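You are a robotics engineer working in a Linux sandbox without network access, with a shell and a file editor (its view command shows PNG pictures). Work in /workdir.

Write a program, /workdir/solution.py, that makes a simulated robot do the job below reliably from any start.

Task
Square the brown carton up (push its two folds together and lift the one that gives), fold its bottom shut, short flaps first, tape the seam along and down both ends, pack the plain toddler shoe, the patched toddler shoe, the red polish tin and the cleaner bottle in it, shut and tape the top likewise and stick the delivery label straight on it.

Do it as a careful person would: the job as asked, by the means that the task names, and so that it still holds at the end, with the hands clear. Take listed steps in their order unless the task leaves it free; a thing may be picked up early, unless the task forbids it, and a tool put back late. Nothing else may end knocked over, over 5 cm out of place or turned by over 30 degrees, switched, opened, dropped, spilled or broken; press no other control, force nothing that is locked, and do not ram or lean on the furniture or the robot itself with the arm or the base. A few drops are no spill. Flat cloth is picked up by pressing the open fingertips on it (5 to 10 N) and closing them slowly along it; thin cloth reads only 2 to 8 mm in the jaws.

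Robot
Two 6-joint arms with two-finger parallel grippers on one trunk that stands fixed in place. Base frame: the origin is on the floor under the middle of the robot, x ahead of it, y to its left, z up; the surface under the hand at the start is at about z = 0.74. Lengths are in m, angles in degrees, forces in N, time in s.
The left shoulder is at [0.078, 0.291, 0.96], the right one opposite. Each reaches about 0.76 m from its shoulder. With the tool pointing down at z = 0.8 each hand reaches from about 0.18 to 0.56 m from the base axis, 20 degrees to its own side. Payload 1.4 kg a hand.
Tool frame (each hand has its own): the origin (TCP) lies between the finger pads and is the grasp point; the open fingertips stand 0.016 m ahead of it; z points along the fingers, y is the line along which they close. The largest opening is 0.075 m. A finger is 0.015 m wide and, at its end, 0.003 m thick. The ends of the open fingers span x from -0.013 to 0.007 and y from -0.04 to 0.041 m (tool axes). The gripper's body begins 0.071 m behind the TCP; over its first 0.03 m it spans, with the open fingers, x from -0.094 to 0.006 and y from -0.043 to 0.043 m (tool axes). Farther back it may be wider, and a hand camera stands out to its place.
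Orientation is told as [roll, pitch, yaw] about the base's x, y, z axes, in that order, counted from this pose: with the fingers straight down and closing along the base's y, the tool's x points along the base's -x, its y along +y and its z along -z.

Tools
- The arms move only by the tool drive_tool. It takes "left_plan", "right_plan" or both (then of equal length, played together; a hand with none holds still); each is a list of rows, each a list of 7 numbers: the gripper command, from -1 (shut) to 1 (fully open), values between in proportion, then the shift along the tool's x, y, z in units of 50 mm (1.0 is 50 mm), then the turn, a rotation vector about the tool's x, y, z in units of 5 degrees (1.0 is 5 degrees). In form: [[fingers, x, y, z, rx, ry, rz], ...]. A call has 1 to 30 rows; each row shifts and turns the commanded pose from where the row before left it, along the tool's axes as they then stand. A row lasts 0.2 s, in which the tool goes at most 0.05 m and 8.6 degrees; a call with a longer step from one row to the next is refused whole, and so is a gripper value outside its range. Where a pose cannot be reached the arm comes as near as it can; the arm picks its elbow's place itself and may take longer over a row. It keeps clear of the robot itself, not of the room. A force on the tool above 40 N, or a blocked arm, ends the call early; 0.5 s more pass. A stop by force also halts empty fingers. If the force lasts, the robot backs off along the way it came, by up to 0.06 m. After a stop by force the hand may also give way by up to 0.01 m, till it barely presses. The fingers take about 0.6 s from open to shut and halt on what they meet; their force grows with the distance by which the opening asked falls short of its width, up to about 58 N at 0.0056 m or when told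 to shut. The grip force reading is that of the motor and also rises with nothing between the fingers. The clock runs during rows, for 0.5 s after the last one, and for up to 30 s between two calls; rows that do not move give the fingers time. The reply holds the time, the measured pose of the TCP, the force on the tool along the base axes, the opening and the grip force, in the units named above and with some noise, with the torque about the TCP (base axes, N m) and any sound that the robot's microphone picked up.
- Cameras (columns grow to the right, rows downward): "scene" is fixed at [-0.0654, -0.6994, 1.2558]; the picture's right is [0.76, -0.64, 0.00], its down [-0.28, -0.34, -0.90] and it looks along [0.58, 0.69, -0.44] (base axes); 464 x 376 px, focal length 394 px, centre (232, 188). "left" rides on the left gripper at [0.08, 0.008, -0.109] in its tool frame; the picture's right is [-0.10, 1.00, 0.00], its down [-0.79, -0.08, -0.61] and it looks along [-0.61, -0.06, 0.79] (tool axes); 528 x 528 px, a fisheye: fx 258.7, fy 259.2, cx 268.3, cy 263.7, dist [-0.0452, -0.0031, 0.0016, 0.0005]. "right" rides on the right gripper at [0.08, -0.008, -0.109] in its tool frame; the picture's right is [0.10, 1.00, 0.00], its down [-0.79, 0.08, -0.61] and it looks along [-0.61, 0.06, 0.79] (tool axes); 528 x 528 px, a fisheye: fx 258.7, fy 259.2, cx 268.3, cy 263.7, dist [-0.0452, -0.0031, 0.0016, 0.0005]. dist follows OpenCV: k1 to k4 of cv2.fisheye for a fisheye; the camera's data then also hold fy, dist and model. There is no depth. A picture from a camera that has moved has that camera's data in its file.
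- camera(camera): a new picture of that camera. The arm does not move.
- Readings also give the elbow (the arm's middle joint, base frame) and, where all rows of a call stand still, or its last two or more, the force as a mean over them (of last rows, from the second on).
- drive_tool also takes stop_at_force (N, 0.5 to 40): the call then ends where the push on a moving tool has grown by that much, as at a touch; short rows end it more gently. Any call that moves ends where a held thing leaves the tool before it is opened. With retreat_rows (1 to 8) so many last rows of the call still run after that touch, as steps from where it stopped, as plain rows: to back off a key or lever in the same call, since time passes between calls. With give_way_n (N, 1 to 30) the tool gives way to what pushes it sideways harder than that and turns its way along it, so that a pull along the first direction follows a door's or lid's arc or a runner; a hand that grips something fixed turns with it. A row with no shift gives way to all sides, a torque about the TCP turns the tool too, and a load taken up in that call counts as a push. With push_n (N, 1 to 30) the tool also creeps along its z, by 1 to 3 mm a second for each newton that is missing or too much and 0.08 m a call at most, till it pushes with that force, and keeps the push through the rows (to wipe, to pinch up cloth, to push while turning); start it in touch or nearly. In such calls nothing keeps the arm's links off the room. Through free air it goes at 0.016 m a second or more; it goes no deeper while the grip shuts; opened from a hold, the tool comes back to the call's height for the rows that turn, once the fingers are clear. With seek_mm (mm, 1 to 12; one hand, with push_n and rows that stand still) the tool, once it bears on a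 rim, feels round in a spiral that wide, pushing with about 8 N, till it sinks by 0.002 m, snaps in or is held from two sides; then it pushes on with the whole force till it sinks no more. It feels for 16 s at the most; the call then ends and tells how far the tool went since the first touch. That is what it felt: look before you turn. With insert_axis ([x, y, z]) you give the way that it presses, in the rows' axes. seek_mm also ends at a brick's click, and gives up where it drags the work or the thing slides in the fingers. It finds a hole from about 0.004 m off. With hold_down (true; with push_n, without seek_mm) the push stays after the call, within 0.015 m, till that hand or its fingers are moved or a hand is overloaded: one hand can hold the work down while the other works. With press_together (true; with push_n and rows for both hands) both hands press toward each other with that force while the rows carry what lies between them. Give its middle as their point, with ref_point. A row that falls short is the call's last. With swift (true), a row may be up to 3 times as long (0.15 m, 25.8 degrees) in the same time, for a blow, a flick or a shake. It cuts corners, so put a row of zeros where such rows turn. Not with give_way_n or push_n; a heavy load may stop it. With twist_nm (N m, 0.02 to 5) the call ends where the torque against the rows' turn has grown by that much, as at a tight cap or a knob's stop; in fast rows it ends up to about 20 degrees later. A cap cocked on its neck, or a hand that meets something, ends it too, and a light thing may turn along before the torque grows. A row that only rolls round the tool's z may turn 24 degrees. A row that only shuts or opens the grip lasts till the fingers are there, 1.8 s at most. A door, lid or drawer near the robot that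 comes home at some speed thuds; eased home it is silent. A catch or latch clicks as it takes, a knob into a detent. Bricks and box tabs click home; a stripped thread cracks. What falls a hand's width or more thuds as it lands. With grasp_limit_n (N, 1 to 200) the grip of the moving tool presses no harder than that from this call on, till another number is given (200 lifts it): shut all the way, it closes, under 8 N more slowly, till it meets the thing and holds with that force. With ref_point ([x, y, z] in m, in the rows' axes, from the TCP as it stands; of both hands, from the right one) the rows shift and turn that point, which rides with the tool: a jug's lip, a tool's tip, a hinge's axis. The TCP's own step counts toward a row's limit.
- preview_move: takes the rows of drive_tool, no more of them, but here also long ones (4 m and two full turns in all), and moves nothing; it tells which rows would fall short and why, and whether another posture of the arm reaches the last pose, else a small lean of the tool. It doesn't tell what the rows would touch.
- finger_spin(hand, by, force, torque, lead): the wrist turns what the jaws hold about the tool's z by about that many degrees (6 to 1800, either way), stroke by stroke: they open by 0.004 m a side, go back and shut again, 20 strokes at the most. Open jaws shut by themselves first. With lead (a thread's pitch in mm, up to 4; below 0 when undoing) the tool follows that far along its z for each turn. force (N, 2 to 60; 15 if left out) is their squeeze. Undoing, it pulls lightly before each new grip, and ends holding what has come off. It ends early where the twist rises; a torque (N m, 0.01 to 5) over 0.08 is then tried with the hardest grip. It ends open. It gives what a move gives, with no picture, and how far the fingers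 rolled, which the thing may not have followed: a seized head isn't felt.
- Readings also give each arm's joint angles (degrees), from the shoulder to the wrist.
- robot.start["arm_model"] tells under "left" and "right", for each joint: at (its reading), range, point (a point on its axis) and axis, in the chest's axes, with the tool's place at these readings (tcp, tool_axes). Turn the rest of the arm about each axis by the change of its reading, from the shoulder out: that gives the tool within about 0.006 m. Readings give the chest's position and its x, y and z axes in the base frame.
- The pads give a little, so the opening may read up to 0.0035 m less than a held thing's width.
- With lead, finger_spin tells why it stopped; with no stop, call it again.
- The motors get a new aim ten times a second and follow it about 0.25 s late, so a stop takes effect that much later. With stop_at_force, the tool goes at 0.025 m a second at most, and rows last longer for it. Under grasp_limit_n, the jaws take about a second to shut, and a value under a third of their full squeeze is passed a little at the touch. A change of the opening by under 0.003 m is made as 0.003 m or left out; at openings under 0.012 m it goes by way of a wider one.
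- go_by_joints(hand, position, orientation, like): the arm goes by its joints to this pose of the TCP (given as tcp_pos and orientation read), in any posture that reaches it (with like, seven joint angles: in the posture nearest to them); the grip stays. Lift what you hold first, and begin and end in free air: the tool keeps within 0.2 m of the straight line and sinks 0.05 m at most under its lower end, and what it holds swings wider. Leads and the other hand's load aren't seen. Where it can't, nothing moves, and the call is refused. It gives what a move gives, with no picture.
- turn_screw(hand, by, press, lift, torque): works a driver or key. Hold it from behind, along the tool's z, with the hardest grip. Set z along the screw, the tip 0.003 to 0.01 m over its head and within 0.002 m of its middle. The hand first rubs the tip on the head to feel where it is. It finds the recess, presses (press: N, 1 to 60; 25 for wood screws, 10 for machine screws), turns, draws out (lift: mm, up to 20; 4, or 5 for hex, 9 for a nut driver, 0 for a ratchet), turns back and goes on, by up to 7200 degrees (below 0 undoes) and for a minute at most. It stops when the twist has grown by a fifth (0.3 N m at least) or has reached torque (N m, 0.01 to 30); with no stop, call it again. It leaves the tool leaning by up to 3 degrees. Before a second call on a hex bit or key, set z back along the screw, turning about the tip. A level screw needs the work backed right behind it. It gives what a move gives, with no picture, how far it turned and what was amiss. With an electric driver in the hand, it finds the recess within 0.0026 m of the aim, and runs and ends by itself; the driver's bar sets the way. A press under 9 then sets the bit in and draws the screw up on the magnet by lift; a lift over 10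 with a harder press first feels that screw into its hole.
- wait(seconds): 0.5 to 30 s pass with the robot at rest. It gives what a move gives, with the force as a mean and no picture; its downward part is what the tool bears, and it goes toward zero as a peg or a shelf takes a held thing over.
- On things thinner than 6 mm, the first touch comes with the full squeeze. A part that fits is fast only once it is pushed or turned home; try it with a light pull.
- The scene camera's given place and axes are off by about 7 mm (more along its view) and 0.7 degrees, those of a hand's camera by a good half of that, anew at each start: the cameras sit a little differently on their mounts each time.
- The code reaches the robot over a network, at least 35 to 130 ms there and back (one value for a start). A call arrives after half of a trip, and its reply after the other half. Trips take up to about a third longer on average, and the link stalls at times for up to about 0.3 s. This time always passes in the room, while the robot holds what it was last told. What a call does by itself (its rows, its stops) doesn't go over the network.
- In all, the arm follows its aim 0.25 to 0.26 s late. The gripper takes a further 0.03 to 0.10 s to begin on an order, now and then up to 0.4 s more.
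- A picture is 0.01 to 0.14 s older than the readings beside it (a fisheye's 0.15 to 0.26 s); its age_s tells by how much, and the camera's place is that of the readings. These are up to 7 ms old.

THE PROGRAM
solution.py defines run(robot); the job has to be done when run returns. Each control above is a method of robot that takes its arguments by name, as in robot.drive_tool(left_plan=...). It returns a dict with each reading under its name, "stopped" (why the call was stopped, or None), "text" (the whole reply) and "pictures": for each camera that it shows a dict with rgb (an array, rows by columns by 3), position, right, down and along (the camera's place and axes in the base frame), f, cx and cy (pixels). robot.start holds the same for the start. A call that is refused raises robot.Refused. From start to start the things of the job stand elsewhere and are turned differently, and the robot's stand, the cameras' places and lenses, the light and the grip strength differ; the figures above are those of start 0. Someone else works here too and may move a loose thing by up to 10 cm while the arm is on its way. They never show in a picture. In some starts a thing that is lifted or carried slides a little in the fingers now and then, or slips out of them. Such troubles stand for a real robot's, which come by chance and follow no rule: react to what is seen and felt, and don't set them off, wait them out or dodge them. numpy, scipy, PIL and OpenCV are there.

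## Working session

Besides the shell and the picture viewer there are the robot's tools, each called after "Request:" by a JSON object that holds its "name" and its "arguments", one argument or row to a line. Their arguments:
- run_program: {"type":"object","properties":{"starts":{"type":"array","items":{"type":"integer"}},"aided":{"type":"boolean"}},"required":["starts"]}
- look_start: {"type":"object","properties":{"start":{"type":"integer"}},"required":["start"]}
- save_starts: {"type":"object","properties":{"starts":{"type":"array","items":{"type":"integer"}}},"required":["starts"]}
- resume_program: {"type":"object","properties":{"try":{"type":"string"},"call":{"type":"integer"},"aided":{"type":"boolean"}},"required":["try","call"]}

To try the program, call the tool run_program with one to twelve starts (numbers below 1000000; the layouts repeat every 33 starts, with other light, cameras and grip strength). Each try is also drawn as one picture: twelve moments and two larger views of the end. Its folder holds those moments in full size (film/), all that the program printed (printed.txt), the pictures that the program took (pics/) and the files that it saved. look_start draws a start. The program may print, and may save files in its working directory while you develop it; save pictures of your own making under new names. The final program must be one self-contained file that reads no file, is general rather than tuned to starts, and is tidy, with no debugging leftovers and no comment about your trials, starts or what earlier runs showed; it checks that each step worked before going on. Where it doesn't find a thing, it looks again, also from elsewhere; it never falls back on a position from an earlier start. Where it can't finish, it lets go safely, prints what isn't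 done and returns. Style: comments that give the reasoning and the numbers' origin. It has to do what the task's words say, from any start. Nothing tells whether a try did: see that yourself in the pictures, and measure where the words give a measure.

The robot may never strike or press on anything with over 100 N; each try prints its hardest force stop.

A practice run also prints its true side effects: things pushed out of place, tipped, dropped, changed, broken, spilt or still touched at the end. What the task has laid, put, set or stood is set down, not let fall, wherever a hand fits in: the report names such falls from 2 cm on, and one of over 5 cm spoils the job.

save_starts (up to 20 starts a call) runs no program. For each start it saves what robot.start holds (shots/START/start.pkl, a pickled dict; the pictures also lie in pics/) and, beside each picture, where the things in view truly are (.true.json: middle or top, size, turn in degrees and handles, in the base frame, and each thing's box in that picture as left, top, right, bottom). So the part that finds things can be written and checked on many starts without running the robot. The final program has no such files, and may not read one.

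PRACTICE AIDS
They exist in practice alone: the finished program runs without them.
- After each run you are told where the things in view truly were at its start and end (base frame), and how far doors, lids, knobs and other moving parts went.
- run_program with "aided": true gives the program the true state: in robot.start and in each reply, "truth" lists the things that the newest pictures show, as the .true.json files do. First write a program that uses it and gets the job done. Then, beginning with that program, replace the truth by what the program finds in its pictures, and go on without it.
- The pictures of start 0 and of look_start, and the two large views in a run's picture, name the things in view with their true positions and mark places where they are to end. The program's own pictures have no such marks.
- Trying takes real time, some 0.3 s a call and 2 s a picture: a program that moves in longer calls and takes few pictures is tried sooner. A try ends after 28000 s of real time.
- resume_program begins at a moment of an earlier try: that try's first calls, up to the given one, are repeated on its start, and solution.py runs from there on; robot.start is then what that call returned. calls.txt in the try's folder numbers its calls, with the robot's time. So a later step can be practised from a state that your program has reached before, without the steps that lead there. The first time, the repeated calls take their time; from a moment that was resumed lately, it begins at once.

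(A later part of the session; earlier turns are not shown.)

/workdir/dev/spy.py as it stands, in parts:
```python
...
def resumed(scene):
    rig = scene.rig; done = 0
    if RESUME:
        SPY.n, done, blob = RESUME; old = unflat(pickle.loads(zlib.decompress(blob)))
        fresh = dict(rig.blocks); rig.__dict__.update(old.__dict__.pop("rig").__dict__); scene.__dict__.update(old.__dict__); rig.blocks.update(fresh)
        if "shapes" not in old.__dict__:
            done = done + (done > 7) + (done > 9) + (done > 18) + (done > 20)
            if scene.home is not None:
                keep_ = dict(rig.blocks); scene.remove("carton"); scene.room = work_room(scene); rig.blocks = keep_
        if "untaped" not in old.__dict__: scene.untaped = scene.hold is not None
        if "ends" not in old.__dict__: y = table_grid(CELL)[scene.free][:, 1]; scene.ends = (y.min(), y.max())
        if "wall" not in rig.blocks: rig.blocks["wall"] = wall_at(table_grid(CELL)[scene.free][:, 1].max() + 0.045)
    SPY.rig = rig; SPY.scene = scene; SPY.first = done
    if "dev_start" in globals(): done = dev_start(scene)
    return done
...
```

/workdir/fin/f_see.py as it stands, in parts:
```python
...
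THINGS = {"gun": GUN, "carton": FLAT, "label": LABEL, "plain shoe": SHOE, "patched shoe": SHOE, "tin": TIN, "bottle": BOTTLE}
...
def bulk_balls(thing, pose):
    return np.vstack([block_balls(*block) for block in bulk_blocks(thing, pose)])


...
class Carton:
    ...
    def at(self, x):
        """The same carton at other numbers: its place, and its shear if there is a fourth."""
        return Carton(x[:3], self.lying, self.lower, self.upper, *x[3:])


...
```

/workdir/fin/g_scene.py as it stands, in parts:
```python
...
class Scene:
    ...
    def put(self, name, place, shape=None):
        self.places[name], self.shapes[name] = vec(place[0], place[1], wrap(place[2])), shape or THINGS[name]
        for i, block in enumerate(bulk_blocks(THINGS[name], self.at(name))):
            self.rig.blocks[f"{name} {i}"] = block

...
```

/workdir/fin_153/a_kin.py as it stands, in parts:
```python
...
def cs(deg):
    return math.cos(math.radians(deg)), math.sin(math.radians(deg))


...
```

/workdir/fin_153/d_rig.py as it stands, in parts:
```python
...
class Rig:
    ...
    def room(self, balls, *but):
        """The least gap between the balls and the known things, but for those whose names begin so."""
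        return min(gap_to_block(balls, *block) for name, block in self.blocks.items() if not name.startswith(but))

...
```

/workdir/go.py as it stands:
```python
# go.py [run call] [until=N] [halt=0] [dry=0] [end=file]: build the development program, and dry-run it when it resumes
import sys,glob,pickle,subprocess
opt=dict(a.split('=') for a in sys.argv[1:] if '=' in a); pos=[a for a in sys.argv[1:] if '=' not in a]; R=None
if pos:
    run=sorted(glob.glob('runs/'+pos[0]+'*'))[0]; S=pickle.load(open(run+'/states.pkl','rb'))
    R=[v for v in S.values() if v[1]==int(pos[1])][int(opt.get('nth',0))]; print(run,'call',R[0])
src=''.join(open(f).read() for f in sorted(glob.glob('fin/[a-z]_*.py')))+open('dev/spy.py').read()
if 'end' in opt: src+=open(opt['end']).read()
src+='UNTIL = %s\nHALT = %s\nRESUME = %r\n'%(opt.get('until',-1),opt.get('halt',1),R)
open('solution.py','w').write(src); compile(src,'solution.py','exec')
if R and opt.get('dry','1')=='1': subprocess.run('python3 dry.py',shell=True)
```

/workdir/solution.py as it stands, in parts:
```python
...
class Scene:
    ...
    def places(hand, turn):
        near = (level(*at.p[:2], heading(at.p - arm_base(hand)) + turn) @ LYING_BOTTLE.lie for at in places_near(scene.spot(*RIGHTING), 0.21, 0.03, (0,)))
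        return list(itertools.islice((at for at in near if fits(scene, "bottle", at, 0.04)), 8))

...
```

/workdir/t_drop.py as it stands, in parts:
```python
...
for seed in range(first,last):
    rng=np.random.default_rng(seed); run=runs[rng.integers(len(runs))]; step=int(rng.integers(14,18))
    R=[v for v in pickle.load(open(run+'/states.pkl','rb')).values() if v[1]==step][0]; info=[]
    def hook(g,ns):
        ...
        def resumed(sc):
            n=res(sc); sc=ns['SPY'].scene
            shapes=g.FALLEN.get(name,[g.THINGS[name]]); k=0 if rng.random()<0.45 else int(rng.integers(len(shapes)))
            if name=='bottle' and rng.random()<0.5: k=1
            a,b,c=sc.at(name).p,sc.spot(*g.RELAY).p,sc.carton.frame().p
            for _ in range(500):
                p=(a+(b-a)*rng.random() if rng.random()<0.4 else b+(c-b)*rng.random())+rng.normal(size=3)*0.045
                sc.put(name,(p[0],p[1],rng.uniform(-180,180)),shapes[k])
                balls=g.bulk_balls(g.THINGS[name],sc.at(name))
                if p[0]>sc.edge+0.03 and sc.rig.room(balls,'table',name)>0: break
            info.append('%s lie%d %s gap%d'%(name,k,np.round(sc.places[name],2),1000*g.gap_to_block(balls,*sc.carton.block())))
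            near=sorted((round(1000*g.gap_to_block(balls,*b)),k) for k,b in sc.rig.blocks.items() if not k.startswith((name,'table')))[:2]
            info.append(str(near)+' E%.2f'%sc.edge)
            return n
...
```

```bash
cd /workdir && python3 - <<'E'
s=open('dev/spy.py').read()
s=s.replace('''        if "untaped" not in old.__dict__''','''        scene.attempts = collections.Counter(scene.attempts)
        if "untaped" not in old.__dict__''')
open('dev/spy.py','w').write(s)
s=open('t_drop.py').read()
s=s.replace("step=int(rng.integers(14,18))","step=17").replace("            if name=='bottle' and rng.random()<0.5: k=1\n","            k=1\n")
s=s.replace("            info.append('%s lie%d","""            P=sc.places[name].copy(); d=np.array([*g.cs(P[2]+90*rng.choice((1,-1))),0])*0.004
            for _ in range(int(rng.uniform(20,70))):
                sc.put(name,P+d,shapes[k]); b2=g.bulk_balls(g.THINGS[name],sc.at(name))
                if P[0]<sc.edge+0.03 or P[1]>sc.ends[1]-0.03 or sc.rig.room(b2,'table',name)<0: break
                P=P+d
            if seed==999: P=np.array([0.573,-0.091,30+180])
            sc.put(name,P,shapes[k]); balls=g.bulk_balls(g.THINGS[name],sc.at(name)); sc.attempts[name]=1
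            if seed==999: print(sc.at(name).at((0,0,0.0445)))
            info.append('%s lie%d""")
s=s.replace("step=17\n","step=17\n    if seed==999: run='/workdir/runs/152_start409'\n").replace("sc.attempts[name]=1","sc.attempts[name]=1")
open('t_rolled.py','w').write(s)
E
python3 go.py halt=0; (timeout 100 python3 t_rolled.py 999 1000 > v/d1.txt; timeout 450 python3 t_rolled.py 0 40 >> v/d1.txt) & (timeout 550 python3 t_rolled.py 40 80 > v/d2.txt); wait; head -2 v/d1.txt | cut -c1-200; cat v/d1.txt v/d2.txt | wc -l;  grep -hv "ok 0" v/d1.txt v/d2.txt | cut -c1-190
```

```text
[ 0.5864 -0.0833  0.759 ]
999 152_start409 bottle lie1 [   0.57   -0.09 -150.  ] gap81 [(9, 'instructions'), (82, 'carton')] E0.17 5s ok 0 
82
[ 0.5864 -0.0833  0.759 ]
9 151_start379 bottle lie1 [  0.74   0.17 119.02] gap400 [(107, 'instructions'), (112, 'label 0')] E0.30 3s FAIL 6 no way is found to reach the bottle | bring < pack
12 152_start399 bottle lie1 [   0.7    -0.04 -138.57] gap243 [(2, 'instructions'), (208, 'clutter 5')] E0.22 4s ok 5 no way is found to reach the bottle | bring < pack
14 151_start362 bottle lie1 [ 0.68 -0.25 84.98] gap172 [(7, 'instructions'), (173, 'carton')] E0.22 9s FAIL 18 UG TypeError("'NoneType' object is not subscriptable") 'NoneType' object is not
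19 152_start398 bottle lie1 [ 0.66  0.1  13.93] gap259 [(2, 'instructions'), (136, 'clutter 4')] E0.21 12s FAIL 6 no way is found to reach the bottle | bring < pack
26 152_start407 bottle lie1 [   0.66   -0.13 -119.09] gap188 [(56, 'instructions'), (188, 'carton')] E0.26 3s ok 1 the right hand cannot reach [ 0.658 -0.132  0.806] | _command < _command < 
42 151_start361 bottle lie1 [  0.7    0.12 116.19] gap320 [(2, 'clutter 4'), (54, 'instructions')] E0.17 4s FAIL 6 no way is found to reach the bottle | bring < pack
51 151_start378 bottle lie1 [ 0.8   0.01 83.76] gap274 [(2, 'instructions'), (154, 'label 0')] E0.35 6s FAIL 12 no way is found to reach the bottle | bring < pack|no way is found to carry th
56 151_start378 bottle lie1 [ 0.76  0.06 78.41] gap265 [(45, 'instructions'), (105, 'label 0')] E0.35 6s FAIL 12 no way is found to reach the bottle | bring < pack|no way is found to carry t
63 151_start389 bottle lie1 [  0.89   0.15 -76.39] gap500 [(21, 'instructions'), (185, 'label 0')] E0.30 3s FAIL 6 no way is found to reach the bottle | bring < pack
69 151_start351 bottle lie1 [ 0.75 -0.1  79.81] gap254 [(2, 'instructions'), (212, 'label 0')] E0.30 3s FAIL 6 no way is found to reach the bottle | bring < pack
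```

```bash
cd /workdir && python3 t_rolled.py 14 15 | cut -c1-100; find . -name log.txt -newer t_rolled.py | head; grep -h "TROUBLE" $(find /tmp . -path '*mc14*' -name log.txt 2>/dev/null) | sort | uniq -c | cut -c1-250
```

```text
14 151_start362 bottle lie1 [ 0.68 -0.25 84.98] gap172 [(7, 'instructions'), (173, 'carton')] E0.22 
      6 TROUBLE  the right hand cannot reach [ 0.365 -0.354  1.177] | travel < park
      4 TROUBLE  the right hand cannot reach [ 0.365 -0.354  1.177] | travel < park < more < locate < known < pack
      5 TROUBLE  the right hand cannot reach [ 0.365 -0.354  1.177] | travel < park < more < locate < known < right_gun < put_gun_back
      1 TROUBLE  the right hand cannot reach [ 0.365 -0.354  1.177] | travel < park < more < locate < take < take_for < carry < bring < pack
      1 TROUBLE  the right hand cannot reach [ 0.365 -0.354  1.177] | travel < park < more < locate < take < take_for < carry < put_gun_back
      1 TROUBLE BUG TypeError("'NoneType' object is not subscriptable") 'NoneType' object is not subscriptable | arm_frames < balls_at < balls < _play < move < take < take_for < carry < bring < pack
```

Request:
{"name": "run_program", "arguments": {
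  "starts": [450,442,441,75,453,454,455,456],
  "aided": true
}}

```text
start 450: the program ran to its end; ended at 1883 s after 1167 calls; force stops 0; side effects: none; picture: runs/156_start450/film.png
truly, at the start (base frame, m): brown carton middle [0.485, -0.061, 0.742], turned -77.0 degrees; plain toddler shoe middle [0.532, 0.259, 0.761], turned 151.0 degrees; brown carton inside top [0.437, -0.072, 0.828], turned -77.0 degrees; patched toddler shoe middle [0.43, 0.127, 0.761], turned -94.0 degrees; red polish tin middle [0.561, 0.136, 0.752], turned -93.0 degrees; cleaner bottle middle [0.704, 0.004, 0.784], turned 91.0 degrees; delivery label middle [0.696, 0.203, 0.815], turned -66.0 degrees; brown carton left bottom flap middle [0.385, -0.049, 0.749], turned to 0.0 degrees (shut 90.0, open 0.0); brown carton front bottom flap middle [0.389, -0.084, 0.742], turned to 0.0 degrees (shut 90.0, open 0.0); brown carton left wall middle [0.477, -0.026, 0.749], turned to 2.0 degrees (shut 90.0, open 0.0); brown carton back bottom flap middle [0.429, -0.249, 0.752], turned to 0.0 degrees (shut 90.0, open 0.0); brown carton right bottom flap middle [0.441, -0.282, 0.745], turned to -0.0 degrees (shut 90.0, open 0.0); brown carton back wall middle [0.525, -0.226, 0.752], turned to 178.0 degrees (shut 90.0, open 0.0); brown carton left top flap middle [0.569, -0.004, 0.749], turned to 0.0 degrees (shut 90.0, open 0.0); brown carton front top flap middle [0.581, -0.037, 0.742], turned to 0.0 degrees (shut 90.0, open 0.0); brown carton right wall middle [0.533, -0.26, 0.745], turned to 2.0 degrees (shut 90.0, open 0.0)
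truly, at the end (base frame, m): brown carton middle [0.49, -0.057, 0.797], turned -49.0 degrees; delivery label middle [0.386, -0.138, 0.855], turned -140.0 degrees; brown carton back top flap middle [0.388, -0.138, 0.853], turned to 90.2 degrees (shut 90.0, open 0.0); brown carton right top flap middle [0.476, -0.17, 0.847], turned to 92.8 degrees (shut 90.0, open 0.0); brown carton back wall middle [0.356, -0.167, 0.797], turned to 88.0 degrees (shut 90.0, open 0.0); brown carton right wall middle [0.503, -0.203, 0.797], turned to 92.0 degrees (shut 90.0, open 0.0); brown carton front top flap middle [0.457, -0.085, 0.853], turned to 90.3 degrees (shut 90.0, open 0.0)
truly, parts that move: brown carton left bottom flap turns from 90 (shut) to 0 (open) degrees: 0 at the start, 0 to 151.9 on the way, 89.9 at the end; brown carton front bottom flap turns from 90 (shut) to 0 (open) degrees: 0 at the start, -1.9 to 90.3 on the way, 90 at the end; brown carton left wall turns from 90 (shut) to 0 (open) degrees: 2 at the start, 2 to 135 on the way, 92 at the end; brown carton back bottom flap turns from 90 (shut) to 0 (open) degrees: 0 at the start, -10.1 to 90.3 on the way, 90 at the end; brown carton right bottom flap turns from 90 (shut) to 0 (open) degrees: -0 at the start, -0 to 146.7 on the way, 89.8 at the end; brown carton back wall turns from 90 (shut) to 0 (open) degrees: 178 at the start, 45 to 178 on the way, 88 at the end; brown carton left top flap turns from 90 (shut) to 0 (open) degrees: 0 at the start, 0 to 145.1 on the way, 90 at the end; brown carton front top flap turns from 90 (shut) to 0 (open) degrees: 0 at the start, -10.1 to 90.3 on the way, 90.3 at the end
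Trying to tape the bottom: the gun does not stay in one place
Trying to tape the bottom: the gun does not stay in one place
Trying to tape the bottom: the gun does not stay in one place
Trying to tape the bottom: the gun does not stay in one place
Trying to tape the bottom: the gun does not stay in one place
Trying to pack the tin: a move was stopped: stopped in row 4 (left hand): the held thing left the tool; the commanded pose is now the measured one
Trying to tape the top: the gun does not stay in one place

start 442: the program ran to its end; ended at 1400 s after 788 calls; force stops 0; side effects: none; picture: runs/156_start442/film.png
truly, at the start (base frame, m): brown carton middle [0.405, -0.21, 0.742], turned -74.0 degrees; plain toddler shoe middle [0.334, 0.185, 0.761], turned 31.0 degrees; brown carton inside top [0.357, -0.224, 0.828], turned -74.0 degrees; patched toddler shoe middle [0.286, 0.026, 0.761], turned 81.0 degrees; red polish tin middle [0.417, -0.013, 0.752], turned -92.0 degrees; cleaner bottle middle [0.495, 0.037, 0.784], turned -173.0 degrees; delivery label middle [0.499, 0.145, 0.815], turned -74.0 degrees; brown carton left bottom flap middle [0.304, -0.202, 0.749], turned to 0.0 degrees (shut 90.0, open 0.0); brown carton front bottom flap middle [0.31, -0.237, 0.742], turned to 0.0 degrees (shut 90.0, open 0.0); brown carton left wall middle [0.396, -0.176, 0.749], turned to 2.0 degrees (shut 90.0, open 0.0); brown carton left top flap middle [0.487, -0.151, 0.749], turned to 0.0 degrees (shut 90.0, open 0.0); brown carton back bottom flap middle [0.355, -0.4, 0.752], turned to 0.0 degrees (shut 90.0, open 0.0); brown carton front top flap middle [0.5, -0.184, 0.742], turned to 0.0 degrees (shut 90.0, open 0.0); brown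 carton back wall middle [0.451, -0.374, 0.752], turned to 178.0 degrees (shut 90.0, open 0.0); brown carton right bottom flap middle [0.369, -0.433, 0.745], turned to -0.0 degrees (shut 90.0, open 0.0); brown carton right wall middle [0.46, -0.408, 0.745], turned to 2.0 degrees (shut 90.0, open 0.0)
truly, at the end (base frame, m): brown carton middle [0.493, -0.057, 0.797], turned -49.0 degrees; delivery label middle [0.391, -0.136, 0.855], turned -141.0 degrees; brown carton back top flap middle [0.389, -0.137, 0.853], turned to 90.2 degrees (shut 90.0, open 0.0); brown carton right top flap middle [0.477, -0.169, 0.848], turned to 91.9 degrees (shut 90.0, open 0.0); brown carton back wall middle [0.357, -0.165, 0.797], turned to 87.9 degrees (shut 90.0, open 0.0); brown carton front top flap middle [0.46, -0.085, 0.853], turned to 90.2 degrees (shut 90.0, open 0.0); brown carton right wall middle [0.504, -0.203, 0.797], turned to 92.1 degrees (shut 90.0, open 0.0); brown carton left top flap middle [0.372, -0.052, 0.849], turned to 90.0 degrees (shut 90.0, open 0.0)
truly, parts that move: brown carton left bottom flap turns from 90 (shut) to 0 (open) degrees: 0 at the start, 0 to 151.5 on the way, 89.9 at the end; brown carton front bottom flap turns from 90 (shut) to 0 (open) degrees: 0 at the start, -2.3 to 90.3 on the way, 90.2 at the end; brown carton left wall turns from 90 (shut) to 0 (open) degrees: 2 at the start, 2 to 135 on the way, 92.1 at the end; brown carton left top flap turns from 90 (shut) to 0 (open) degrees: 0 at the start, 0 to 144.9 on the way, 90 at the end; brown carton back bottom flap turns from 90 (shut) to 0 (open) degrees: 0 at the start, -10.1 to 90.3 on the way, 90 at the end; brown carton front top flap turns from 90 (shut) to 0 (open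) degrees: 0 at the start, -11 to 90.3 on the way, 90.2 at the end; brown carton back wall turns from 90 (shut) to 0 (open) degrees: 178 at the start, 45 to 178 on the way, 87.9 at the end; brown carton right bottom flap turns from 90 (shut) to 0 (open) degrees: -0 at the start, -0 to 146.5 on the way, 89.8 at the end

start 441: the program ran to its end; ended at 1497 s after 875 calls; force stops 0; side effects: none; picture: runs/156_start441/film.png
truly, at the start (base frame, m): plain toddler shoe middle [0.249, 0.17, 0.761], turned 179.0 degrees; brown carton inside top [0.314, -0.171, 0.828], turned -96.0 degrees; patched toddler shoe middle [0.303, 0.008, 0.761], turned 94.0 degrees; red polish tin middle [0.496, -0.017, 0.752], turned 92.0 degrees; cleaner bottle middle [0.345, 0.098, 0.784], turned 117.0 degrees; delivery label middle [0.482, 0.123, 0.815], turned -68.0 degrees; brown carton left bottom flap middle [0.273, -0.131, 0.749], turned to 0.0 degrees (shut 90.0, open 0.0); brown carton front bottom flap middle [0.265, -0.165, 0.742], turned to 0.0 degrees (shut 90.0, open 0.0); brown carton left wall middle [0.367, -0.141, 0.749], turned to 2.0 degrees (shut 90.0, open 0.0); brown carton back bottom flap middle [0.246, -0.334, 0.752], turned to 0.0 degrees (shut 90.0, open 0.0); brown carton back wall middle [0.345, -0.345, 0.752], turned to 178.0 degrees (shut 90.0, open 0.0); brown carton left top flap middle [0.461, -0.151, 0.749], turned to 0.0 degrees (shut 90.0, open 0.0); brown carton front top flap middle [0.461, -0.187, 0.742], turned to 0.0 degrees (shut 90.0, open 0.0); brown carton right bottom flap middle [0.246, -0.369, 0.745], turned to -0.0 degrees (shut 90.0, open 0.0); brown carton right wall middle [0.341, -0.38, 0.745],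 turned to 2.0 degrees (shut 90.0, open 0.0); label feeder middle [0.506, 0.133, 0.777], turned -68.0 degrees
truly, at the end (base frame, m): brown carton middle [0.513, -0.045, 0.797], turned -45.0 degrees; delivery label middle [0.413, -0.132, 0.855], turned -136.0 degrees; brown carton back top flap middle [0.416, -0.132, 0.853], turned to 90.2 degrees (shut 90.0, open 0.0); brown carton right top flap middle [0.506, -0.158, 0.847], turned to 93.5 degrees (shut 90.0, open 0.0); brown carton back wall middle [0.386, -0.163, 0.797], turned to 88.0 degrees (shut 90.0, open 0.0); brown carton front top flap middle [0.482, -0.075, 0.853], turned to 90.3 degrees (shut 90.0, open 0.0); brown carton right wall middle [0.535, -0.19, 0.797], turned to 92.0 degrees (shut 90.0, open 0.0)
truly, parts that move: brown carton left bottom flap turns from 90 (shut) to 0 (open) degrees: 0 at the start, 0 to 155 on the way, 89.9 at the end; brown carton front bottom flap turns from 90 (shut) to 0 (open) degrees: 0 at the start, -1.4 to 90.3 on the way, 90.1 at the end; brown carton left wall turns from 90 (shut) to 0 (open) degrees: 2 at the start, 2 to 135 on the way, 92 at the end; brown carton back bottom flap turns from 90 (shut) to 0 (open) degrees: 0 at the start, -9.5 to 90.3 on the way, 90 at the end; brown carton back wall turns from 90 (shut) to 0 (open) degrees: 178 at the start, 45 to 178 on the way, 88 at the end; brown carton left top flap turns from 90 (shut) to 0 (open) degrees: 0 at the start, 0 to 145.5 on the way, 90 at the end; brown carton front top flap turns from 90 (shut) to 0 (open) degrees: 0 at the start, -10.8 to 90.4 on the way, 90.3 at the end; brown carton right bottom flap turns from 90 (shut) to 0 (open) degrees: -0 at the start, -0 to 147.4 on the way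, 89.8 at the end
Trying to tape the top: the strip of tape is not whole

start 75: the program ran to its end; ended at 1294 s after 739 calls; force stops 0; side effects: none; picture: runs/156_start75/film.png
truly, at the start (base frame, m): brown carton middle [0.437, -0.041, 0.742], turned -88.0 degrees; plain toddler shoe middle [0.451, 0.336, 0.761], turned -3.0 degrees; brown carton inside top [0.388, -0.042, 0.828], turned -88.0 degrees; patched toddler shoe middle [0.395, 0.17, 0.761], turned -102.0 degrees; red polish tin middle [0.725, 0.22, 0.752], turned 131.0 degrees; cleaner bottle middle [0.557, 0.181, 0.784], turned 89.0 degrees; delivery label middle [0.543, 0.321, 0.815], turned -83.0 degrees; brown carton front bottom flap middle [0.339, -0.044, 0.742], turned to 0.0 degrees (shut 90.0, open 0.0); brown carton left bottom flap middle [0.341, -0.008, 0.749], turned to 0.0 degrees (shut 90.0, open 0.0); brown carton back bottom flap middle [0.343, -0.213, 0.752], turned to 0.0 degrees (shut 90.0, open 0.0); brown carton left wall middle [0.436, -0.006, 0.749], turned to 2.0 degrees (shut 90.0, open 0.0); brown carton right bottom flap middle [0.348, -0.248, 0.745], turned to -0.0 degrees (shut 90.0, open 0.0); brown carton back wall middle [0.442, -0.211, 0.752], turned to 178.0 degrees (shut 90.0, open 0.0); brown carton right wall middle [0.443, -0.246, 0.745], turned to 2.0 degrees (shut 90.0, open 0.0); brown carton left top flap middle [0.531, -0.003, 0.749], turned to 0.0 degrees (shut 90.0, open 0.0); brown carton front top flap middle [0.536, -0.038, 0.742], turned to 0.0 degrees (shut 90.0, open 0.0)
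truly, at the end (base frame, m): brown carton middle [0.5, -0.055, 0.797], turned -48.0 degrees; delivery label middle [0.399, -0.14, 0.855], turned -139.0 degrees; brown carton back top flap middle [0.399, -0.138, 0.853], turned to 90.2 degrees (shut 90.0, open 0.0); brown carton right top flap middle [0.487, -0.169, 0.848], turned to 91.8 degrees (shut 90.0, open 0.0); brown carton back wall middle [0.367, -0.167, 0.797], turned to 87.9 degrees (shut 90.0, open 0.0); brown carton front top flap middle [0.468, -0.084, 0.853], turned to 90.2 degrees (shut 90.0, open 0.0); brown carton right wall middle [0.515, -0.202, 0.797], turned to 92.1 degrees (shut 90.0, open 0.0); label feeder middle [0.569, 0.324, 0.777], turned -83.0 degrees
truly, parts that move: brown carton front bottom flap turns from 90 (shut) to 0 (open) degrees: 0 at the start, -2.5 to 90.3 on the way, 90 at the end; brown carton left bottom flap turns from 90 (shut) to 0 (open) degrees: 0 at the start, 0 to 153.5 on the way, 89.9 at the end; brown carton back bottom flap turns from 90 (shut) to 0 (open) degrees: 0 at the start, -9.8 to 90.3 on the way, 90 at the end; brown carton left wall turns from 90 (shut) to 0 (open) degrees: 2 at the start, 2 to 135 on the way, 92.1 at the end; brown carton right bottom flap turns from 90 (shut) to 0 (open) degrees: -0 at the start, -0 to 144.7 on the way, 89.8 at the end; brown carton back wall turns from 90 (shut) to 0 (open) degrees: 178 at the start, 45 to 178 on the way, 87.9 at the end; brown carton right wall turns from 90 (shut) to 0 (open) degrees: 2 at the start, 2 to 135 on the way, 92.1 at the end; brown carton left top flap turns from 90 (shut) to 0 (open) degrees: 0 at the start, 0 to 145.3 on the way, 90 at the end

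start 453: the program ran to its end; ended at 1349 s after 756 calls; force stops 0; side effects: none; picture: runs/156_start453/film.png
truly, at the start (base frame, m): brown carton middle [0.363, -0.149, 0.742], turned -90.0 degrees; plain toddler shoe middle [0.257, 0.205, 0.761], turned -22.0 degrees; brown carton inside top [0.313, -0.149, 0.828], turned -90.0 degrees; patched toddler shoe middle [0.367, 0.192, 0.761], turned 11.0 degrees; red polish tin middle [0.448, 0.038, 0.752], turned 34.0 degrees; cleaner bottle middle [0.606, 0.052, 0.784], turned -81.0 degrees; delivery label middle [0.515, 0.185, 0.815], turned -90.0 degrees; brown carton left bottom flap middle [0.268, -0.114, 0.749], turned to 0.0 degrees (shut 90.0, open 0.0); brown carton front bottom flap middle [0.264, -0.149, 0.742], turned to 0.0 degrees (shut 90.0, open 0.0); brown carton left wall middle [0.363, -0.114, 0.749], turned to 2.0 degrees (shut 90.0, open 0.0); brown carton back bottom flap middle [0.264, -0.319, 0.752], turned to 0.0 degrees (shut 90.0, open 0.0); brown carton left top flap middle [0.458, -0.114, 0.749], turned to 0.0 degrees (shut 90.0, open 0.0); brown carton back wall middle [0.363, -0.319, 0.752], turned to 178.0 degrees (shut 90.0, open 0.0); brown carton front top flap middle [0.462, -0.149, 0.742], turned to 0.0 degrees (shut 90.0, open 0.0); brown carton right bottom flap middle [0.268, -0.354, 0.745], turned to -0.0 degrees (shut 90.0, open 0.0); brown carton right wall middle [0.363, -0.354, 0.745], turned to 2.0 degrees (shut 90.0, open 0.0)
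truly, at the end (base frame, m): brown carton middle [0.493, -0.052, 0.797], turned -48.0 degrees; delivery label middle [0.392, -0.134, 0.855], turned -140.0 degrees; brown carton back top flap middle [0.392, -0.135, 0.853], turned to 90.2 degrees (shut 90.0, open 0.0); brown carton right top flap middle [0.481, -0.165, 0.848], turned to 91.3 degrees (shut 90.0, open 0.0); brown carton back wall middle [0.36, -0.164, 0.797], turned to 87.9 degrees (shut 90.0, open 0.0); brown carton front top flap middle [0.461, -0.081, 0.853], turned to 90.2 degrees (shut 90.0, open 0.0); brown carton right wall middle [0.509, -0.198, 0.797], turned to 92.1 degrees (shut 90.0, open 0.0)
truly, parts that move: brown carton left bottom flap turns from 90 (shut) to 0 (open) degrees: 0 at the start, 0 to 151.3 on the way, 89.9 at the end; brown carton front bottom flap turns from 90 (shut) to 0 (open) degrees: 0 at the start, -2 to 90.3 on the way, 90.1 at the end; brown carton left wall turns from 90 (shut) to 0 (open) degrees: 2 at the start, 2 to 135 on the way, 92.1 at the end; brown carton back bottom flap turns from 90 (shut) to 0 (open) degrees: 0 at the start, -10.4 to 90.3 on the way, 90 at the end; brown carton left top flap turns from 90 (shut) to 0 (open) degrees: 0 at the start, 0 to 145.4 on the way, 90 at the end; brown carton back wall turns from 90 (shut) to 0 (open) degrees: 178 at the start, 45 to 178 on the way, 87.9 at the end; brown carton front top flap turns from 90 (shut) to 0 (open) degrees: 0 at the start, -10.8 to 90.3 on the way, 90.2 at the end; brown carton right bottom flap turns from 90 (shut) to 0 (open) degrees: -0 at the start, -0 to 147.5 on the way, 89.7 at the end

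start 454: the program ran to its end; ended at 1260 s after 741 calls; force stops 0; side effects: none; picture: runs/156_start454/film.png
truly, at the start (base frame, m): brown carton middle [0.353, -0.082, 0.742], turned -95.0 degrees; plain toddler shoe middle [0.325, 0.304, 0.761], turned -122.0 degrees; brown carton inside top [0.304, -0.078, 0.828], turned -95.0 degrees; patched toddler shoe middle [0.328, 0.137, 0.761], turned -92.0 degrees; red polish tin middle [0.462, 0.143, 0.752], turned 175.0 degrees; cleaner bottle middle [0.54, 0.049, 0.784], turned 71.0 degrees; delivery label middle [0.471, 0.285, 0.815], turned -88.0 degrees; brown carton left bottom flap middle [0.262, -0.039, 0.749], turned to 0.0 degrees (shut 90.0, open 0.0); brown carton front bottom flap middle [0.255, -0.074, 0.742], turned to 0.0 degrees (shut 90.0, open 0.0); brown carton left wall middle [0.356, -0.047, 0.749], turned to 2.0 degrees (shut 90.0, open 0.0); brown carton back bottom flap middle [0.24, -0.243, 0.752], turned to 0.0 degrees (shut 90.0, open 0.0); brown carton left top flap middle [0.451, -0.056, 0.749], turned to 0.0 degrees (shut 90.0, open 0.0); brown carton front top flap middle [0.452, -0.091, 0.742], turned to 0.0 degrees (shut 90.0, open 0.0); brown carton back wall middle [0.338, -0.252, 0.752], turned to 178.0 degrees (shut 90.0, open 0.0); label feeder middle [0.497, 0.286, 0.777], turned -88.0 degrees; brown carton right bottom flap middle [0.241, -0.278, 0.745], turned to -0.0 degrees (shut 90.0, open 0.0)
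truly, at the end (base frame, m): delivery label middle [0.387, -0.131, 0.855], turned -140.0 degrees; brown carton back top flap middle [0.387, -0.13, 0.853], turned to 90.3 degrees (shut 90.0, open 0.0); brown carton right top flap middle [0.475, -0.161, 0.848], turned to 91.9 degrees (shut 90.0, open 0.0); brown carton back wall middle [0.355, -0.159, 0.797], turned to 87.9 degrees (shut 90.0, open 0.0); red tape gun middle [0.361, -0.486, 0.769], turned 17.0 degrees; label feeder middle [0.497, 0.286, 0.777], turned -88.0 degrees; brown carton right wall middle [0.503, -0.194, 0.797], turned to 92.1 degrees (shut 90.0, open 0.0); brown carton front top flap middle [0.456, -0.077, 0.853], turned to 90.2 degrees (shut 90.0, open 0.0)
truly, parts that move: brown carton left bottom flap turns from 90 (shut) to 0 (open) degrees: 0 at the start, 0 to 139.9 on the way, 89.9 at the end; brown carton front bottom flap turns from 90 (shut) to 0 (open) degrees: 0 at the start, -2.3 to 90.3 on the way, 90.1 at the end; brown carton left wall turns from 90 (shut) to 0 (open) degrees: 2 at the start, 2 to 135 on the way, 92.1 at the end; brown carton back bottom flap turns from 90 (shut) to 0 (open) degrees: 0 at the start, -10.1 to 90.3 on the way, 90 at the end; brown carton left top flap turns from 90 (shut) to 0 (open) degrees: 0 at the start, 0 to 144.7 on the way, 90 at the end; brown carton front top flap turns from 90 (shut) to 0 (open) degrees: 0 at the start, -12 to 90.3 on the way, 90.2 at the end; brown carton back wall turns from 90 (shut) to 0 (open) degrees: 178 at the start, 45 to 178 on the way, 87.9 at the end; brown carton right bottom flap turns from 90 (shut) to 0 (open) degrees: -0 at the start, -0 to 147.5 on the way, 89.7 at the end

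start 455: the program ran to its end; ended at 1300 s after 750 calls; force stops 0; side effects: none; picture: runs/156_start455/film.png
truly, at the start (base frame, m): plain toddler shoe middle [0.453, 0.263, 0.761], turned 113.0 degrees; brown carton inside top [0.441, -0.073, 0.828], turned -96.0 degrees; patched toddler shoe middle [0.448, 0.147, 0.761], turned -105.0 degrees; red polish tin middle [0.589, 0.124, 0.752], turned -74.0 degrees; cleaner bottle middle [0.707, 0.147, 0.784], turned 70.0 degrees; delivery label middle [0.603, 0.283, 0.815], turned -105.0 degrees; brown carton left bottom flap middle [0.399, -0.034, 0.749], turned to 0.0 degrees (shut 90.0, open 0.0); brown carton front bottom flap middle [0.392, -0.069, 0.742], turned to 0.0 degrees (shut 90.0, open 0.0); brown carton back bottom flap middle [0.375, -0.238, 0.752], turned to 0.0 degrees (shut 90.0, open 0.0); brown carton left wall middle [0.494, -0.043, 0.749], turned to 2.0 degrees (shut 90.0, open 0.0); brown carton right bottom flap middle [0.376, -0.273, 0.745], turned to -0.0 degrees (shut 90.0, open 0.0); brown carton back wall middle [0.474, -0.247, 0.752], turned to 178.0 degrees (shut 90.0, open 0.0); brown carton right wall middle [0.47, -0.282, 0.745], turned to 2.0 degrees (shut 90.0, open 0.0); brown carton left top flap middle [0.588, -0.052, 0.749], turned to 0.0 degrees (shut 90.0, open 0.0); brown carton front top flap middle [0.589, -0.088, 0.742], turned to 0.0 degrees (shut 90.0, open 0.0); label feeder middle [0.628, 0.276, 0.777], turned -105.0 degrees
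truly, at the end (base frame, m): delivery label middle [0.386, -0.134, 0.855], turned -139.0 degrees; brown carton back top flap middle [0.389, -0.135, 0.853], turned to 90.2 degrees (shut 90.0, open 0.0); brown carton right top flap middle [0.477, -0.167, 0.848], turned to 91.8 degrees (shut 90.0, open 0.0); brown carton back wall middle [0.356, -0.163, 0.797], turned to 87.9 degrees (shut 90.0, open 0.0); brown carton right wall middle [0.504, -0.201, 0.797], turned to 92.1 degrees (shut 90.0, open 0.0); brown carton front top flap middle [0.459, -0.083, 0.853], turned to 90.2 degrees (shut 90.0, open 0.0); brown carton left top flap middle [0.372, -0.05, 0.849], turned to 90.0 degrees (shut 90.0, open 0.0)
truly, parts that move: brown carton left bottom flap turns from 90 (shut) to 0 (open) degrees: 0 at the start, 0 to 154.3 on the way, 89.9 at the end; brown carton front bottom flap turns from 90 (shut) to 0 (open) degrees: 0 at the start, -2 to 90.3 on the way, 90 at the end; brown carton back bottom flap turns from 90 (shut) to 0 (open) degrees: 0 at the start, -9.6 to 90.3 on the way, 90 at the end; brown carton left wall turns from 90 (shut) to 0 (open) degrees: 2 at the start, 2 to 135 on the way, 92.1 at the end; brown carton right bottom flap turns from 90 (shut) to 0 (open) degrees: -0 at the start, -0 to 145.2 on the way, 89.8 at the end; brown carton back wall turns from 90 (shut) to 0 (open) degrees: 178 at the start, 45 to 178 on the way, 87.9 at the end; brown carton right wall turns from 90 (shut) to 0 (open) degrees: 2 at the start, 2 to 135 on the way, 92.1 at the end; brown carton left top flap turns from 90 (shut) to 0 (open) degrees: 0 at the start, 0 to 145.2 on the way, 90 at the end

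start 456: the program ran to its end; ended at 1295 s after 749 calls; force stops 0; side effects: none; picture: runs/156_start456/film.png
truly, at the start (base frame, m): plain toddler shoe middle [0.423, 0.311, 0.761], turned -2.0 degrees; brown carton inside top [0.41, -0.055, 0.828], turned -87.0 degrees; patched toddler shoe middle [0.461, 0.158, 0.761], turned 94.0 degrees; red polish tin middle [0.656, 0.138, 0.752], turned 145.0 degrees; cleaner bottle middle [0.71, 0.018, 0.784], turned -1.0 degrees; delivery label middle [0.56, 0.287, 0.815], turned -57.0 degrees; brown carton front bottom flap middle [0.361, -0.057, 0.742], turned to 0.0 degrees (shut 90.0, open 0.0); brown carton left bottom flap middle [0.363, -0.022, 0.749], turned to 0.0 degrees (shut 90.0, open 0.0); brown carton back bottom flap middle [0.37, -0.227, 0.752], turned to 0.0 degrees (shut 90.0, open 0.0); brown carton right bottom flap middle [0.375, -0.262, 0.745], turned to -0.0 degrees (shut 90.0, open 0.0); brown carton left wall middle [0.458, -0.017, 0.749], turned to 2.0 degrees (shut 90.0, open 0.0); brown carton back wall middle [0.468, -0.222, 0.752], turned to 178.0 degrees (shut 90.0, open 0.0); brown carton right wall middle [0.47, -0.257, 0.745], turned to 2.0 degrees (shut 90.0, open 0.0); label feeder middle [0.582, 0.301, 0.777], turned -57.0 degrees; brown carton left top flap middle [0.553, -0.012, 0.749], turned to 0.0 degrees (shut 90.0, open 0.0); brown carton front top flap middle [0.558, -0.047, 0.742], turned to 0.0 degrees (shut 90.0, open 0.0)
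truly, at the end (base frame, m): brown carton middle [0.492, -0.054, 0.797], turned -48.0 degrees; delivery label middle [0.389, -0.14, 0.855], turned -138.0 degrees; brown carton back top flap middle [0.392, -0.137, 0.853], turned to 90.2 degrees (shut 90.0, open 0.0); brown carton right top flap middle [0.48, -0.167, 0.848], turned to 91.4 degrees (shut 90.0, open 0.0); brown carton back wall middle [0.36, -0.166, 0.797], turned to 87.9 degrees (shut 90.0, open 0.0); brown carton front top flap middle [0.46, -0.083, 0.853], turned to 90.2 degrees (shut 90.0, open 0.0); brown carton right wall middle [0.508, -0.2, 0.797], turned to 92.1 degrees (shut 90.0, open 0.0); brown carton left top flap middle [0.372, -0.052, 0.849], turned to 90.0 degrees (shut 90.0, open 0.0)
truly, parts that move: brown carton front bottom flap turns from 90 (shut) to 0 (open) degrees: 0 at the start, -1.9 to 90.3 on the way, 90 at the end; brown carton left bottom flap turns from 90 (shut) to 0 (open) degrees: 0 at the start, 0 to 152 on the way, 89.9 at the end; brown carton back bottom flap turns from 90 (shut) to 0 (open) degrees: 0 at the start, -9.9 to 90.3 on the way, 90 at the end; brown carton right bottom flap turns from 90 (shut) to 0 (open) degrees: -0 at the start, -0 to 147.2 on the way, 89.8 at the end; brown carton left wall turns from 90 (shut) to 0 (open) degrees: 2 at the start, 2 to 135 on the way, 92.1 at the end; brown carton back wall turns from 90 (shut) to 0 (open) degrees: 178 at the start, 45 to 178 on the way, 87.9 at the end; brown carton right wall turns from 90 (shut) to 0 (open) degrees: 2 at the start, 2 to 135 on the way, 92.1 at the end; brown carton left top flap turns from 90 (shut) to 0 (open) degrees: 0 at the start, 0 to 145.3 on the way, 90 at the end
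```

```bash
cd /workdir; grep -v '^#' runs/156_start450/log.txt | grep -A16 -m1 "== 10 tape" | cut -c1-120; grep -h "search\|see label\|seen\|  carton\|gun in hand" runs/156_start450/log.txt | awk '{for(i=1;i<=NF;i++) if($i ~ /^q[0-9-]/) printf "%s:%s ",$2,$i}' | fold -w 200; echo; grep -v '^#' runs/156_start441/log.txt | grep -A36 -m1 "== 23 tape" | cut -c1-170
```

```text
== 10 tape the bottom  call 244 t404 cpu29
   search gun 0.323 -0.699 22 off 1 5 -2 q0.74 
   best grip the gun  1
   search gun 0.324 -0.701 24 off 2 3 -1 q0.50 
   search gun 0.323 -0.699 22 off 1 5 -2 q0.73 
   best grip the gun  1
   search gun 0.326 -0.703 25 off 4 1 0 q0.40 
   search gun 0.323 -0.699 22 off 1 5 -2 q0.73 
   best grip the gun  1
   search gun 0.324 -0.700 23 off 2 4 -2 q0.44 
   search gun 0.323 -0.700 22 off 1 4 -2 q0.72 
   best grip the gun  1
   search gun 0.324 -0.702 24 off 2 2 -1 q0.42 
   search gun 0.322 -0.700 22 off -0 4 -2 q0.72 
   best grip the gun  1
   search gun 0.324 -0.700 23 off 2 4 -2 q0.50 
   search gun 0.322 -0.702 24 off -0 2 -1 q0.74 
gun:q0.80 carton:q0.97 label:q0.94 plain:q0.61 patched:q0.49 tin:q0.80 bottle:q0.66 gun:q0.71 gun:q0.70 carton:q0.95 carton:q0.98 carton:q0.98 0.432:q0.84 0.411:q0.99 0.412:q0.95 0.420:q1.01 0.431:q0.
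99 gun:q0.74 gun:q0.50 gun:q0.73 gun:q0.40 gun:q0.73 gun:q0.44 gun:q0.72 gun:q0.42 gun:q0.72 gun:q0.50 gun:q0.74 0.430:q0.95 gun:q0.72 gun:q0.45 gun:q0.73 gun:q0.47 gun:q0.73 gun:q0.42 gun:q0.73 gun:q
0.47 gun:q0.74 gun:q0.43 gun:q0.73 0.430:q0.87 gun:q0.72 gun:q0.53 gun:q0.74 gun:q0.40 gun:q0.74 gun:q0.48 gun:q0.73 gun:q0.47 gun:q0.72 gun:q0.39 gun:q0.73 0.431:q0.98 gun:q0.74 gun:q0.48 gun:q0.73 g
un:q0.51 gun:q0.73 gun:q0.50 gun:q0.75 gun:q0.44 gun:q0.73 gun:q0.39 gun:q0.73 0.430:q0.98 gun:q0.71 gun:q0.48 gun:q0.73 gun:q0.44 gun:q0.71 gun:q0.48 gun:q0.74 gun:q0.44 gun:q0.72 gun:q0.49 gun:q0.74
 0.430:q0.97 gun:q0.71 gun:q0.40 gun:q0.73 gun:q0.31 gun:q0.74 gun:q0.55 in:q0.92 0.428:q0.97 0.463:q0.95 0.398:q0.96 plain:q0.66 plain:q0.66 0.398:q0.97 plain:q0.48 plain:q0.45 plain:q0.52 patched:q0
.49 patched:q0.54 0.398:q0.98 patched:q0.46 patched:q0.46 patched:q0.49 tin:q0.39 tin:q0.61 tin:q0.82 0.398:q0.98 tin:q0.62 tin:q0.36 tin:q0.59 tin:q0.83 0.398:q0.98 tin:q0.82 tin:q0.73 tin:q0.71 bott
le:q0.57 bottle:q0.52 0.397:q0.97 bottle:q0.95 bottle:q0.93 bottle:q0.99 0.423:q0.98 0.423:q0.97 0.423:q0.93 0.424:q0.90 gun:q0.77 gun:q0.52 gun:q0.75 gun:q0.50 gun:q0.75 gun:q0.50 gun:q0.74 gun:q0.37
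 gun:q0.75 gun:q0.40 gun:q0.75 0.421:q0.91 gun:q0.75 gun:q0.48 gun:q0.73 gun:q0.45 gun:q0.75 gun:q0.48 gun:q0.74 gun:q0.57 in:q0.90 0.423:q0.84 label:q1.00 label:q1.00 label:q0.57 label:q0.67 gun:q0.7
3 gun:q0.95 gun:q0.71 
== 23 tape the top  call 627 t1057 cpu44
   search gun 0.319 -0.704 15 off -13 -5 -1 q0.71 
   best grip the gun  0.92
   search gun 0.321 -0.701 15 off -11 -2 -1 q0.83 
   gun in hand [-0.002  3.5  ] q0.89
   R [-132, -50] (102, 2.5) -> [-132, 1, -54] {} 
   R [-132, -50] (102, 7) -> [-128, 0, -54] {'rip': 1} gunf -15 -14 roller -13 wall [-8, -93] y-179
   R [-132, -24] (102, 7, -1) -> [-129, -1, -28] {'rip': 2, 'snap': 1} 
   R [-132, -18] (102, 5.5, -1) -> [-130, 0, -22] {'rip': 2, 'snap': 1} 
   R [-132, -13] (102, 5.5, -1) -> [-129, 0, -17] {'rip': 2, 'snap': 1} 
   R [-132, -8] (102, 5.5, -1) -> [-129, 0, -12] {'rip': 3, 'snap': 1} 
   R [-132, -3] (102, 5.5, -1) -> [-130, 0, -7] {'rip': 3, 'snap': 1} 
   R [-132, 2] (102, 5.5, -1) -> [-130, 0, -2] {'rip': 3, 'snap': 1} 
   R [-132, 7] (102, 5.5, -1) -> [-125, -2, 8] {'rip': 4, 'snap': 1} 
   R [-132, 12] (102, 5.5, -1) -> [-93, 10, 17] {'rip': 4, 'snap': 1} 
   R [-87, 17] (92, 1, 9) -> [-82, 1, 13] {'rip': 5, 'snap': 1} gunf -16 -15 roller -14 wall [-8, -93] y-179
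wall [-8, -93, 57] y-179 t90
   R [87, 13] (48, 1, 8) -> [86, -4, 12] {'rip': 14, 'snap': 1} gunf -15 -15 roller -16 wall [-8, -93] y-179
   R [97, 12] (45, 1, 7) -> [97, -2, 12] {'rip': 14, 'snap': 1} 
   R [102, 12] (45, 1, 7) -> [103, -2, 12] {'rip': 15, 'snap': 1} 
   R [107, 12] (45, 1, 7) -> [109, -1, 12] {'rip': 15, 'snap': 1} 
   R [112, 12] (45, 1, 7) -> [115, 1, 13] {'rip': 15, 'snap': 1} 
   R [117, 12] (45, 1, 7) -> [117, 1, 13] {'rip': 15, 'snap': 1} 
   R [122, 12] (45, 1, 7) -> [122, -1, 12] {'rip': 15, 'snap': 1} 
   R [127, 12] (45, 1, 7) -> [141, 7, -8] {'rip': 15, 'snap': 1} 
   R [141, -14] (37,) -> [145, -5, -14] {'rip': 15, 'snap': 1} 
   R [141, -14] (36, -2.5) -> [137, 0, -11] {'rip': 15, 'snap': 1} 
   R [137, -14] (35, -3) -> [135, -1, -12] {'rip': 15, 'snap': 1} 
   R [135, -14] (35, -7) -> [133, 0, -11] {'rip': 16, 'snap': 1} gunf -11 -12 roller -14 wall [-8, -93] y-179
   R [135, -50] (35, -7, 1) -> [133, -1, -48] {'rip': 17, 'snap': 1} 
   R [135, -50] (54, -5) -> [135, -3, -46] {'rip': 17, 'snap': 2} 
   R [172, -45] (50,) -> [178, -3, -46] {'rip': 17, 'snap': 2} 
   tape 1 0 {'rip': 17, 'snap': 2} False wall [-8, -93, 57] y-179 t90
TROUBLE  the strip of tape is not whole | tape
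   OVER left joint 3 2.4 [0.367 0.298 1.238]
   OVER left joint 3 7.1 [0.366 0.298 1.246]
   best put the gun down  1
```

```bash
cd /workdir && cat kept.py | head -30; ls runs/156_start450/fit_*gun.pkl | sort -t_ -k3 -n | head -12 | tr '\n' ' '; grep -n "def check_gun" -A32 fin/j_seal.py | cut -c1-170
```

```text
# kept.py: load fits saved by keep(); draw overlays
import glob,pickle,sys,os
from mont import mont
src=''.join(open(f).read() for f in sorted(glob.glob('/workdir/fin/[a-z]_*.py')))
spy=open('/workdir/dev/spy.py').read().replace('open("log.txt", "w")','open("/dev/null","w")')
exec(src+spy); DRY=True
def load(f):
    d=pickle.load(open(f,'rb')); P=[]
    for q in d['pics']:
        p=object.__new__(Picture); p.__dict__.update(q); p.rgb=cv2.imdecode(q['rgb'],1); p.pose=unflat(q['pose'])
        p.colours={k:np.unpackbits(v)[:528*528].reshape(528,528).astype(bool) for k,v in q['colours'].items()}; P.append(p)
        if 'grey' in p.colours: p.colours.setdefault('steel',p.colours['grey'])
    d['pics']=P; d['guess']=unflat(d['guess']); sc=object.__new__(Scene); sc.free=d['free']; d['scene']=sc; return d
def true_carton(d):
    T=d['truth']; g=d['guess']
    if 'brown carton' not in T: return None
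    th=next((T[n]['now'] for n in('left wall','right wall') if n in T),None)
    if th is None and 'back wall' in T: th=180-T['back wall']['now']
    f=T['brown carton']; c=np.array(f['centre'][:2])
    if 'back wall' in T: mid=(c+T['back wall']['centre'][:2])/2
    else: return None
    return vec(*mid, f['yaw']+180*round((g.place[2]-f['yaw'])/180), 90-th)
def draw(p,parts,col,img=None):
    img=p.rgb[...,::-1].copy() if img is None else img
    for solids,_ in parts:
        for s in solids:
            try: h=spatial.ConvexHull(s,qhull_options='QJ')
            except Exception: continue
            E={tuple(sorted(e)) for t in h.simplices for e in itertools.combinations(t,2)} if len(s)>8 else [(i,j) for i in range(len(s)) for j in range(i) if bin(i^j).count('1')==1]
            for i,j in E: cv2.polylines(img,[np.round(16*p.pixels(np.linspace(s[i],s[j],8))).astype(np.int32)],False,col,1,cv2.LINE_AA,4)
runs/156_start450/fit_062_gun.pkl runs/156_start450/fit_067_gun.pkl runs/156_start450/fit_247_gun.pkl runs/156_start450/fit_252_gun.pkl runs/156_start450/fit_255_gun.pkl runs/156_start450/fit_260_gun.pkl runs/156_start450/fit_263_gun.pkl runs/156_start450/fit_268_gun.pkl runs/156_start450/fit_271_gun.pkl runs/156_start450/fit_276_gun.pkl runs/156_start450/fit_279_gun.pkl runs/156_start450/fit_284_gun.pkl 157:def check_gun(scene):
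158-    """The gun's weight can pivot it between the pads. The red hub of its roll, right before the camera, tells.
159-
160-    Returns the grip as it now is: each degree takes the roller 3.4 mm off the seam, and 12 mm off the tape misses it.
161-    """
162-    picture = scene.look("right")
163-    picture.pose = GUN_WORK.pose @ scene.rig.arms["right"].mount
164-    view = View(picture, vec(0.09, 0.01, 0.04), 1, scene.on_table)
165-
166-    def moved(x):
167-        return Pose(GUN_WORK.pose.p + (x[0], 0, 0), rot(vec(0, 1, 0), x[1])) @ Pose(-GUN_WORK.pose.p)
168-
169-    def score(x):
170-        hub, ring = moved(x).at(HUB), moved(x).at(drum(0.125, 0.026, 0.052, (0.056,)))
171-        return view.score([([hub], counts(red=2, rest=-1)), ([ring], counts(red=-1))]) / max(view.score([([hub], counts(red=1, rest=1))]), 1)
172-
173-    x = max((climb(score, (0, pivot), (0.004, 4), 4) for pivot in (-15, 0, 15, 30, 45)), key=lambda f: f[1])[0]
174-    keep("held gun", [picture], None, x)  # dev
175-    log("   gun in hand", x.round(4), "q%.2f" % score(x))
176-    x[1] -= np.clip(x[1], 0, 3.5)  # the fit reads up to that much on a gun that lies true
177-    grip = GUN_WORK._replace(pose=moved(x).inverse() @ GUN_WORK.pose)
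178-    note_held(scene, "right", "gun", grip)
179-    if abs(x[0]) > 0.012 or abs(x[1]) > 6:
180-        raise Trouble("the gun has slipped in the fingers")
181-    return grip
182-
183-
184-def tape(scene):
185-    """One stroke of the gun: up the right end, along the seam, down the left end, and a tilt that cuts the tape.
186-
187-    The tape sticks under 4 N or more, with a rip for each 2 cm; the carton slides at a third of what holds it down.
188-    The corners are felt for: there the soft wrist lets the roller swing round the edge.
189-    """
```

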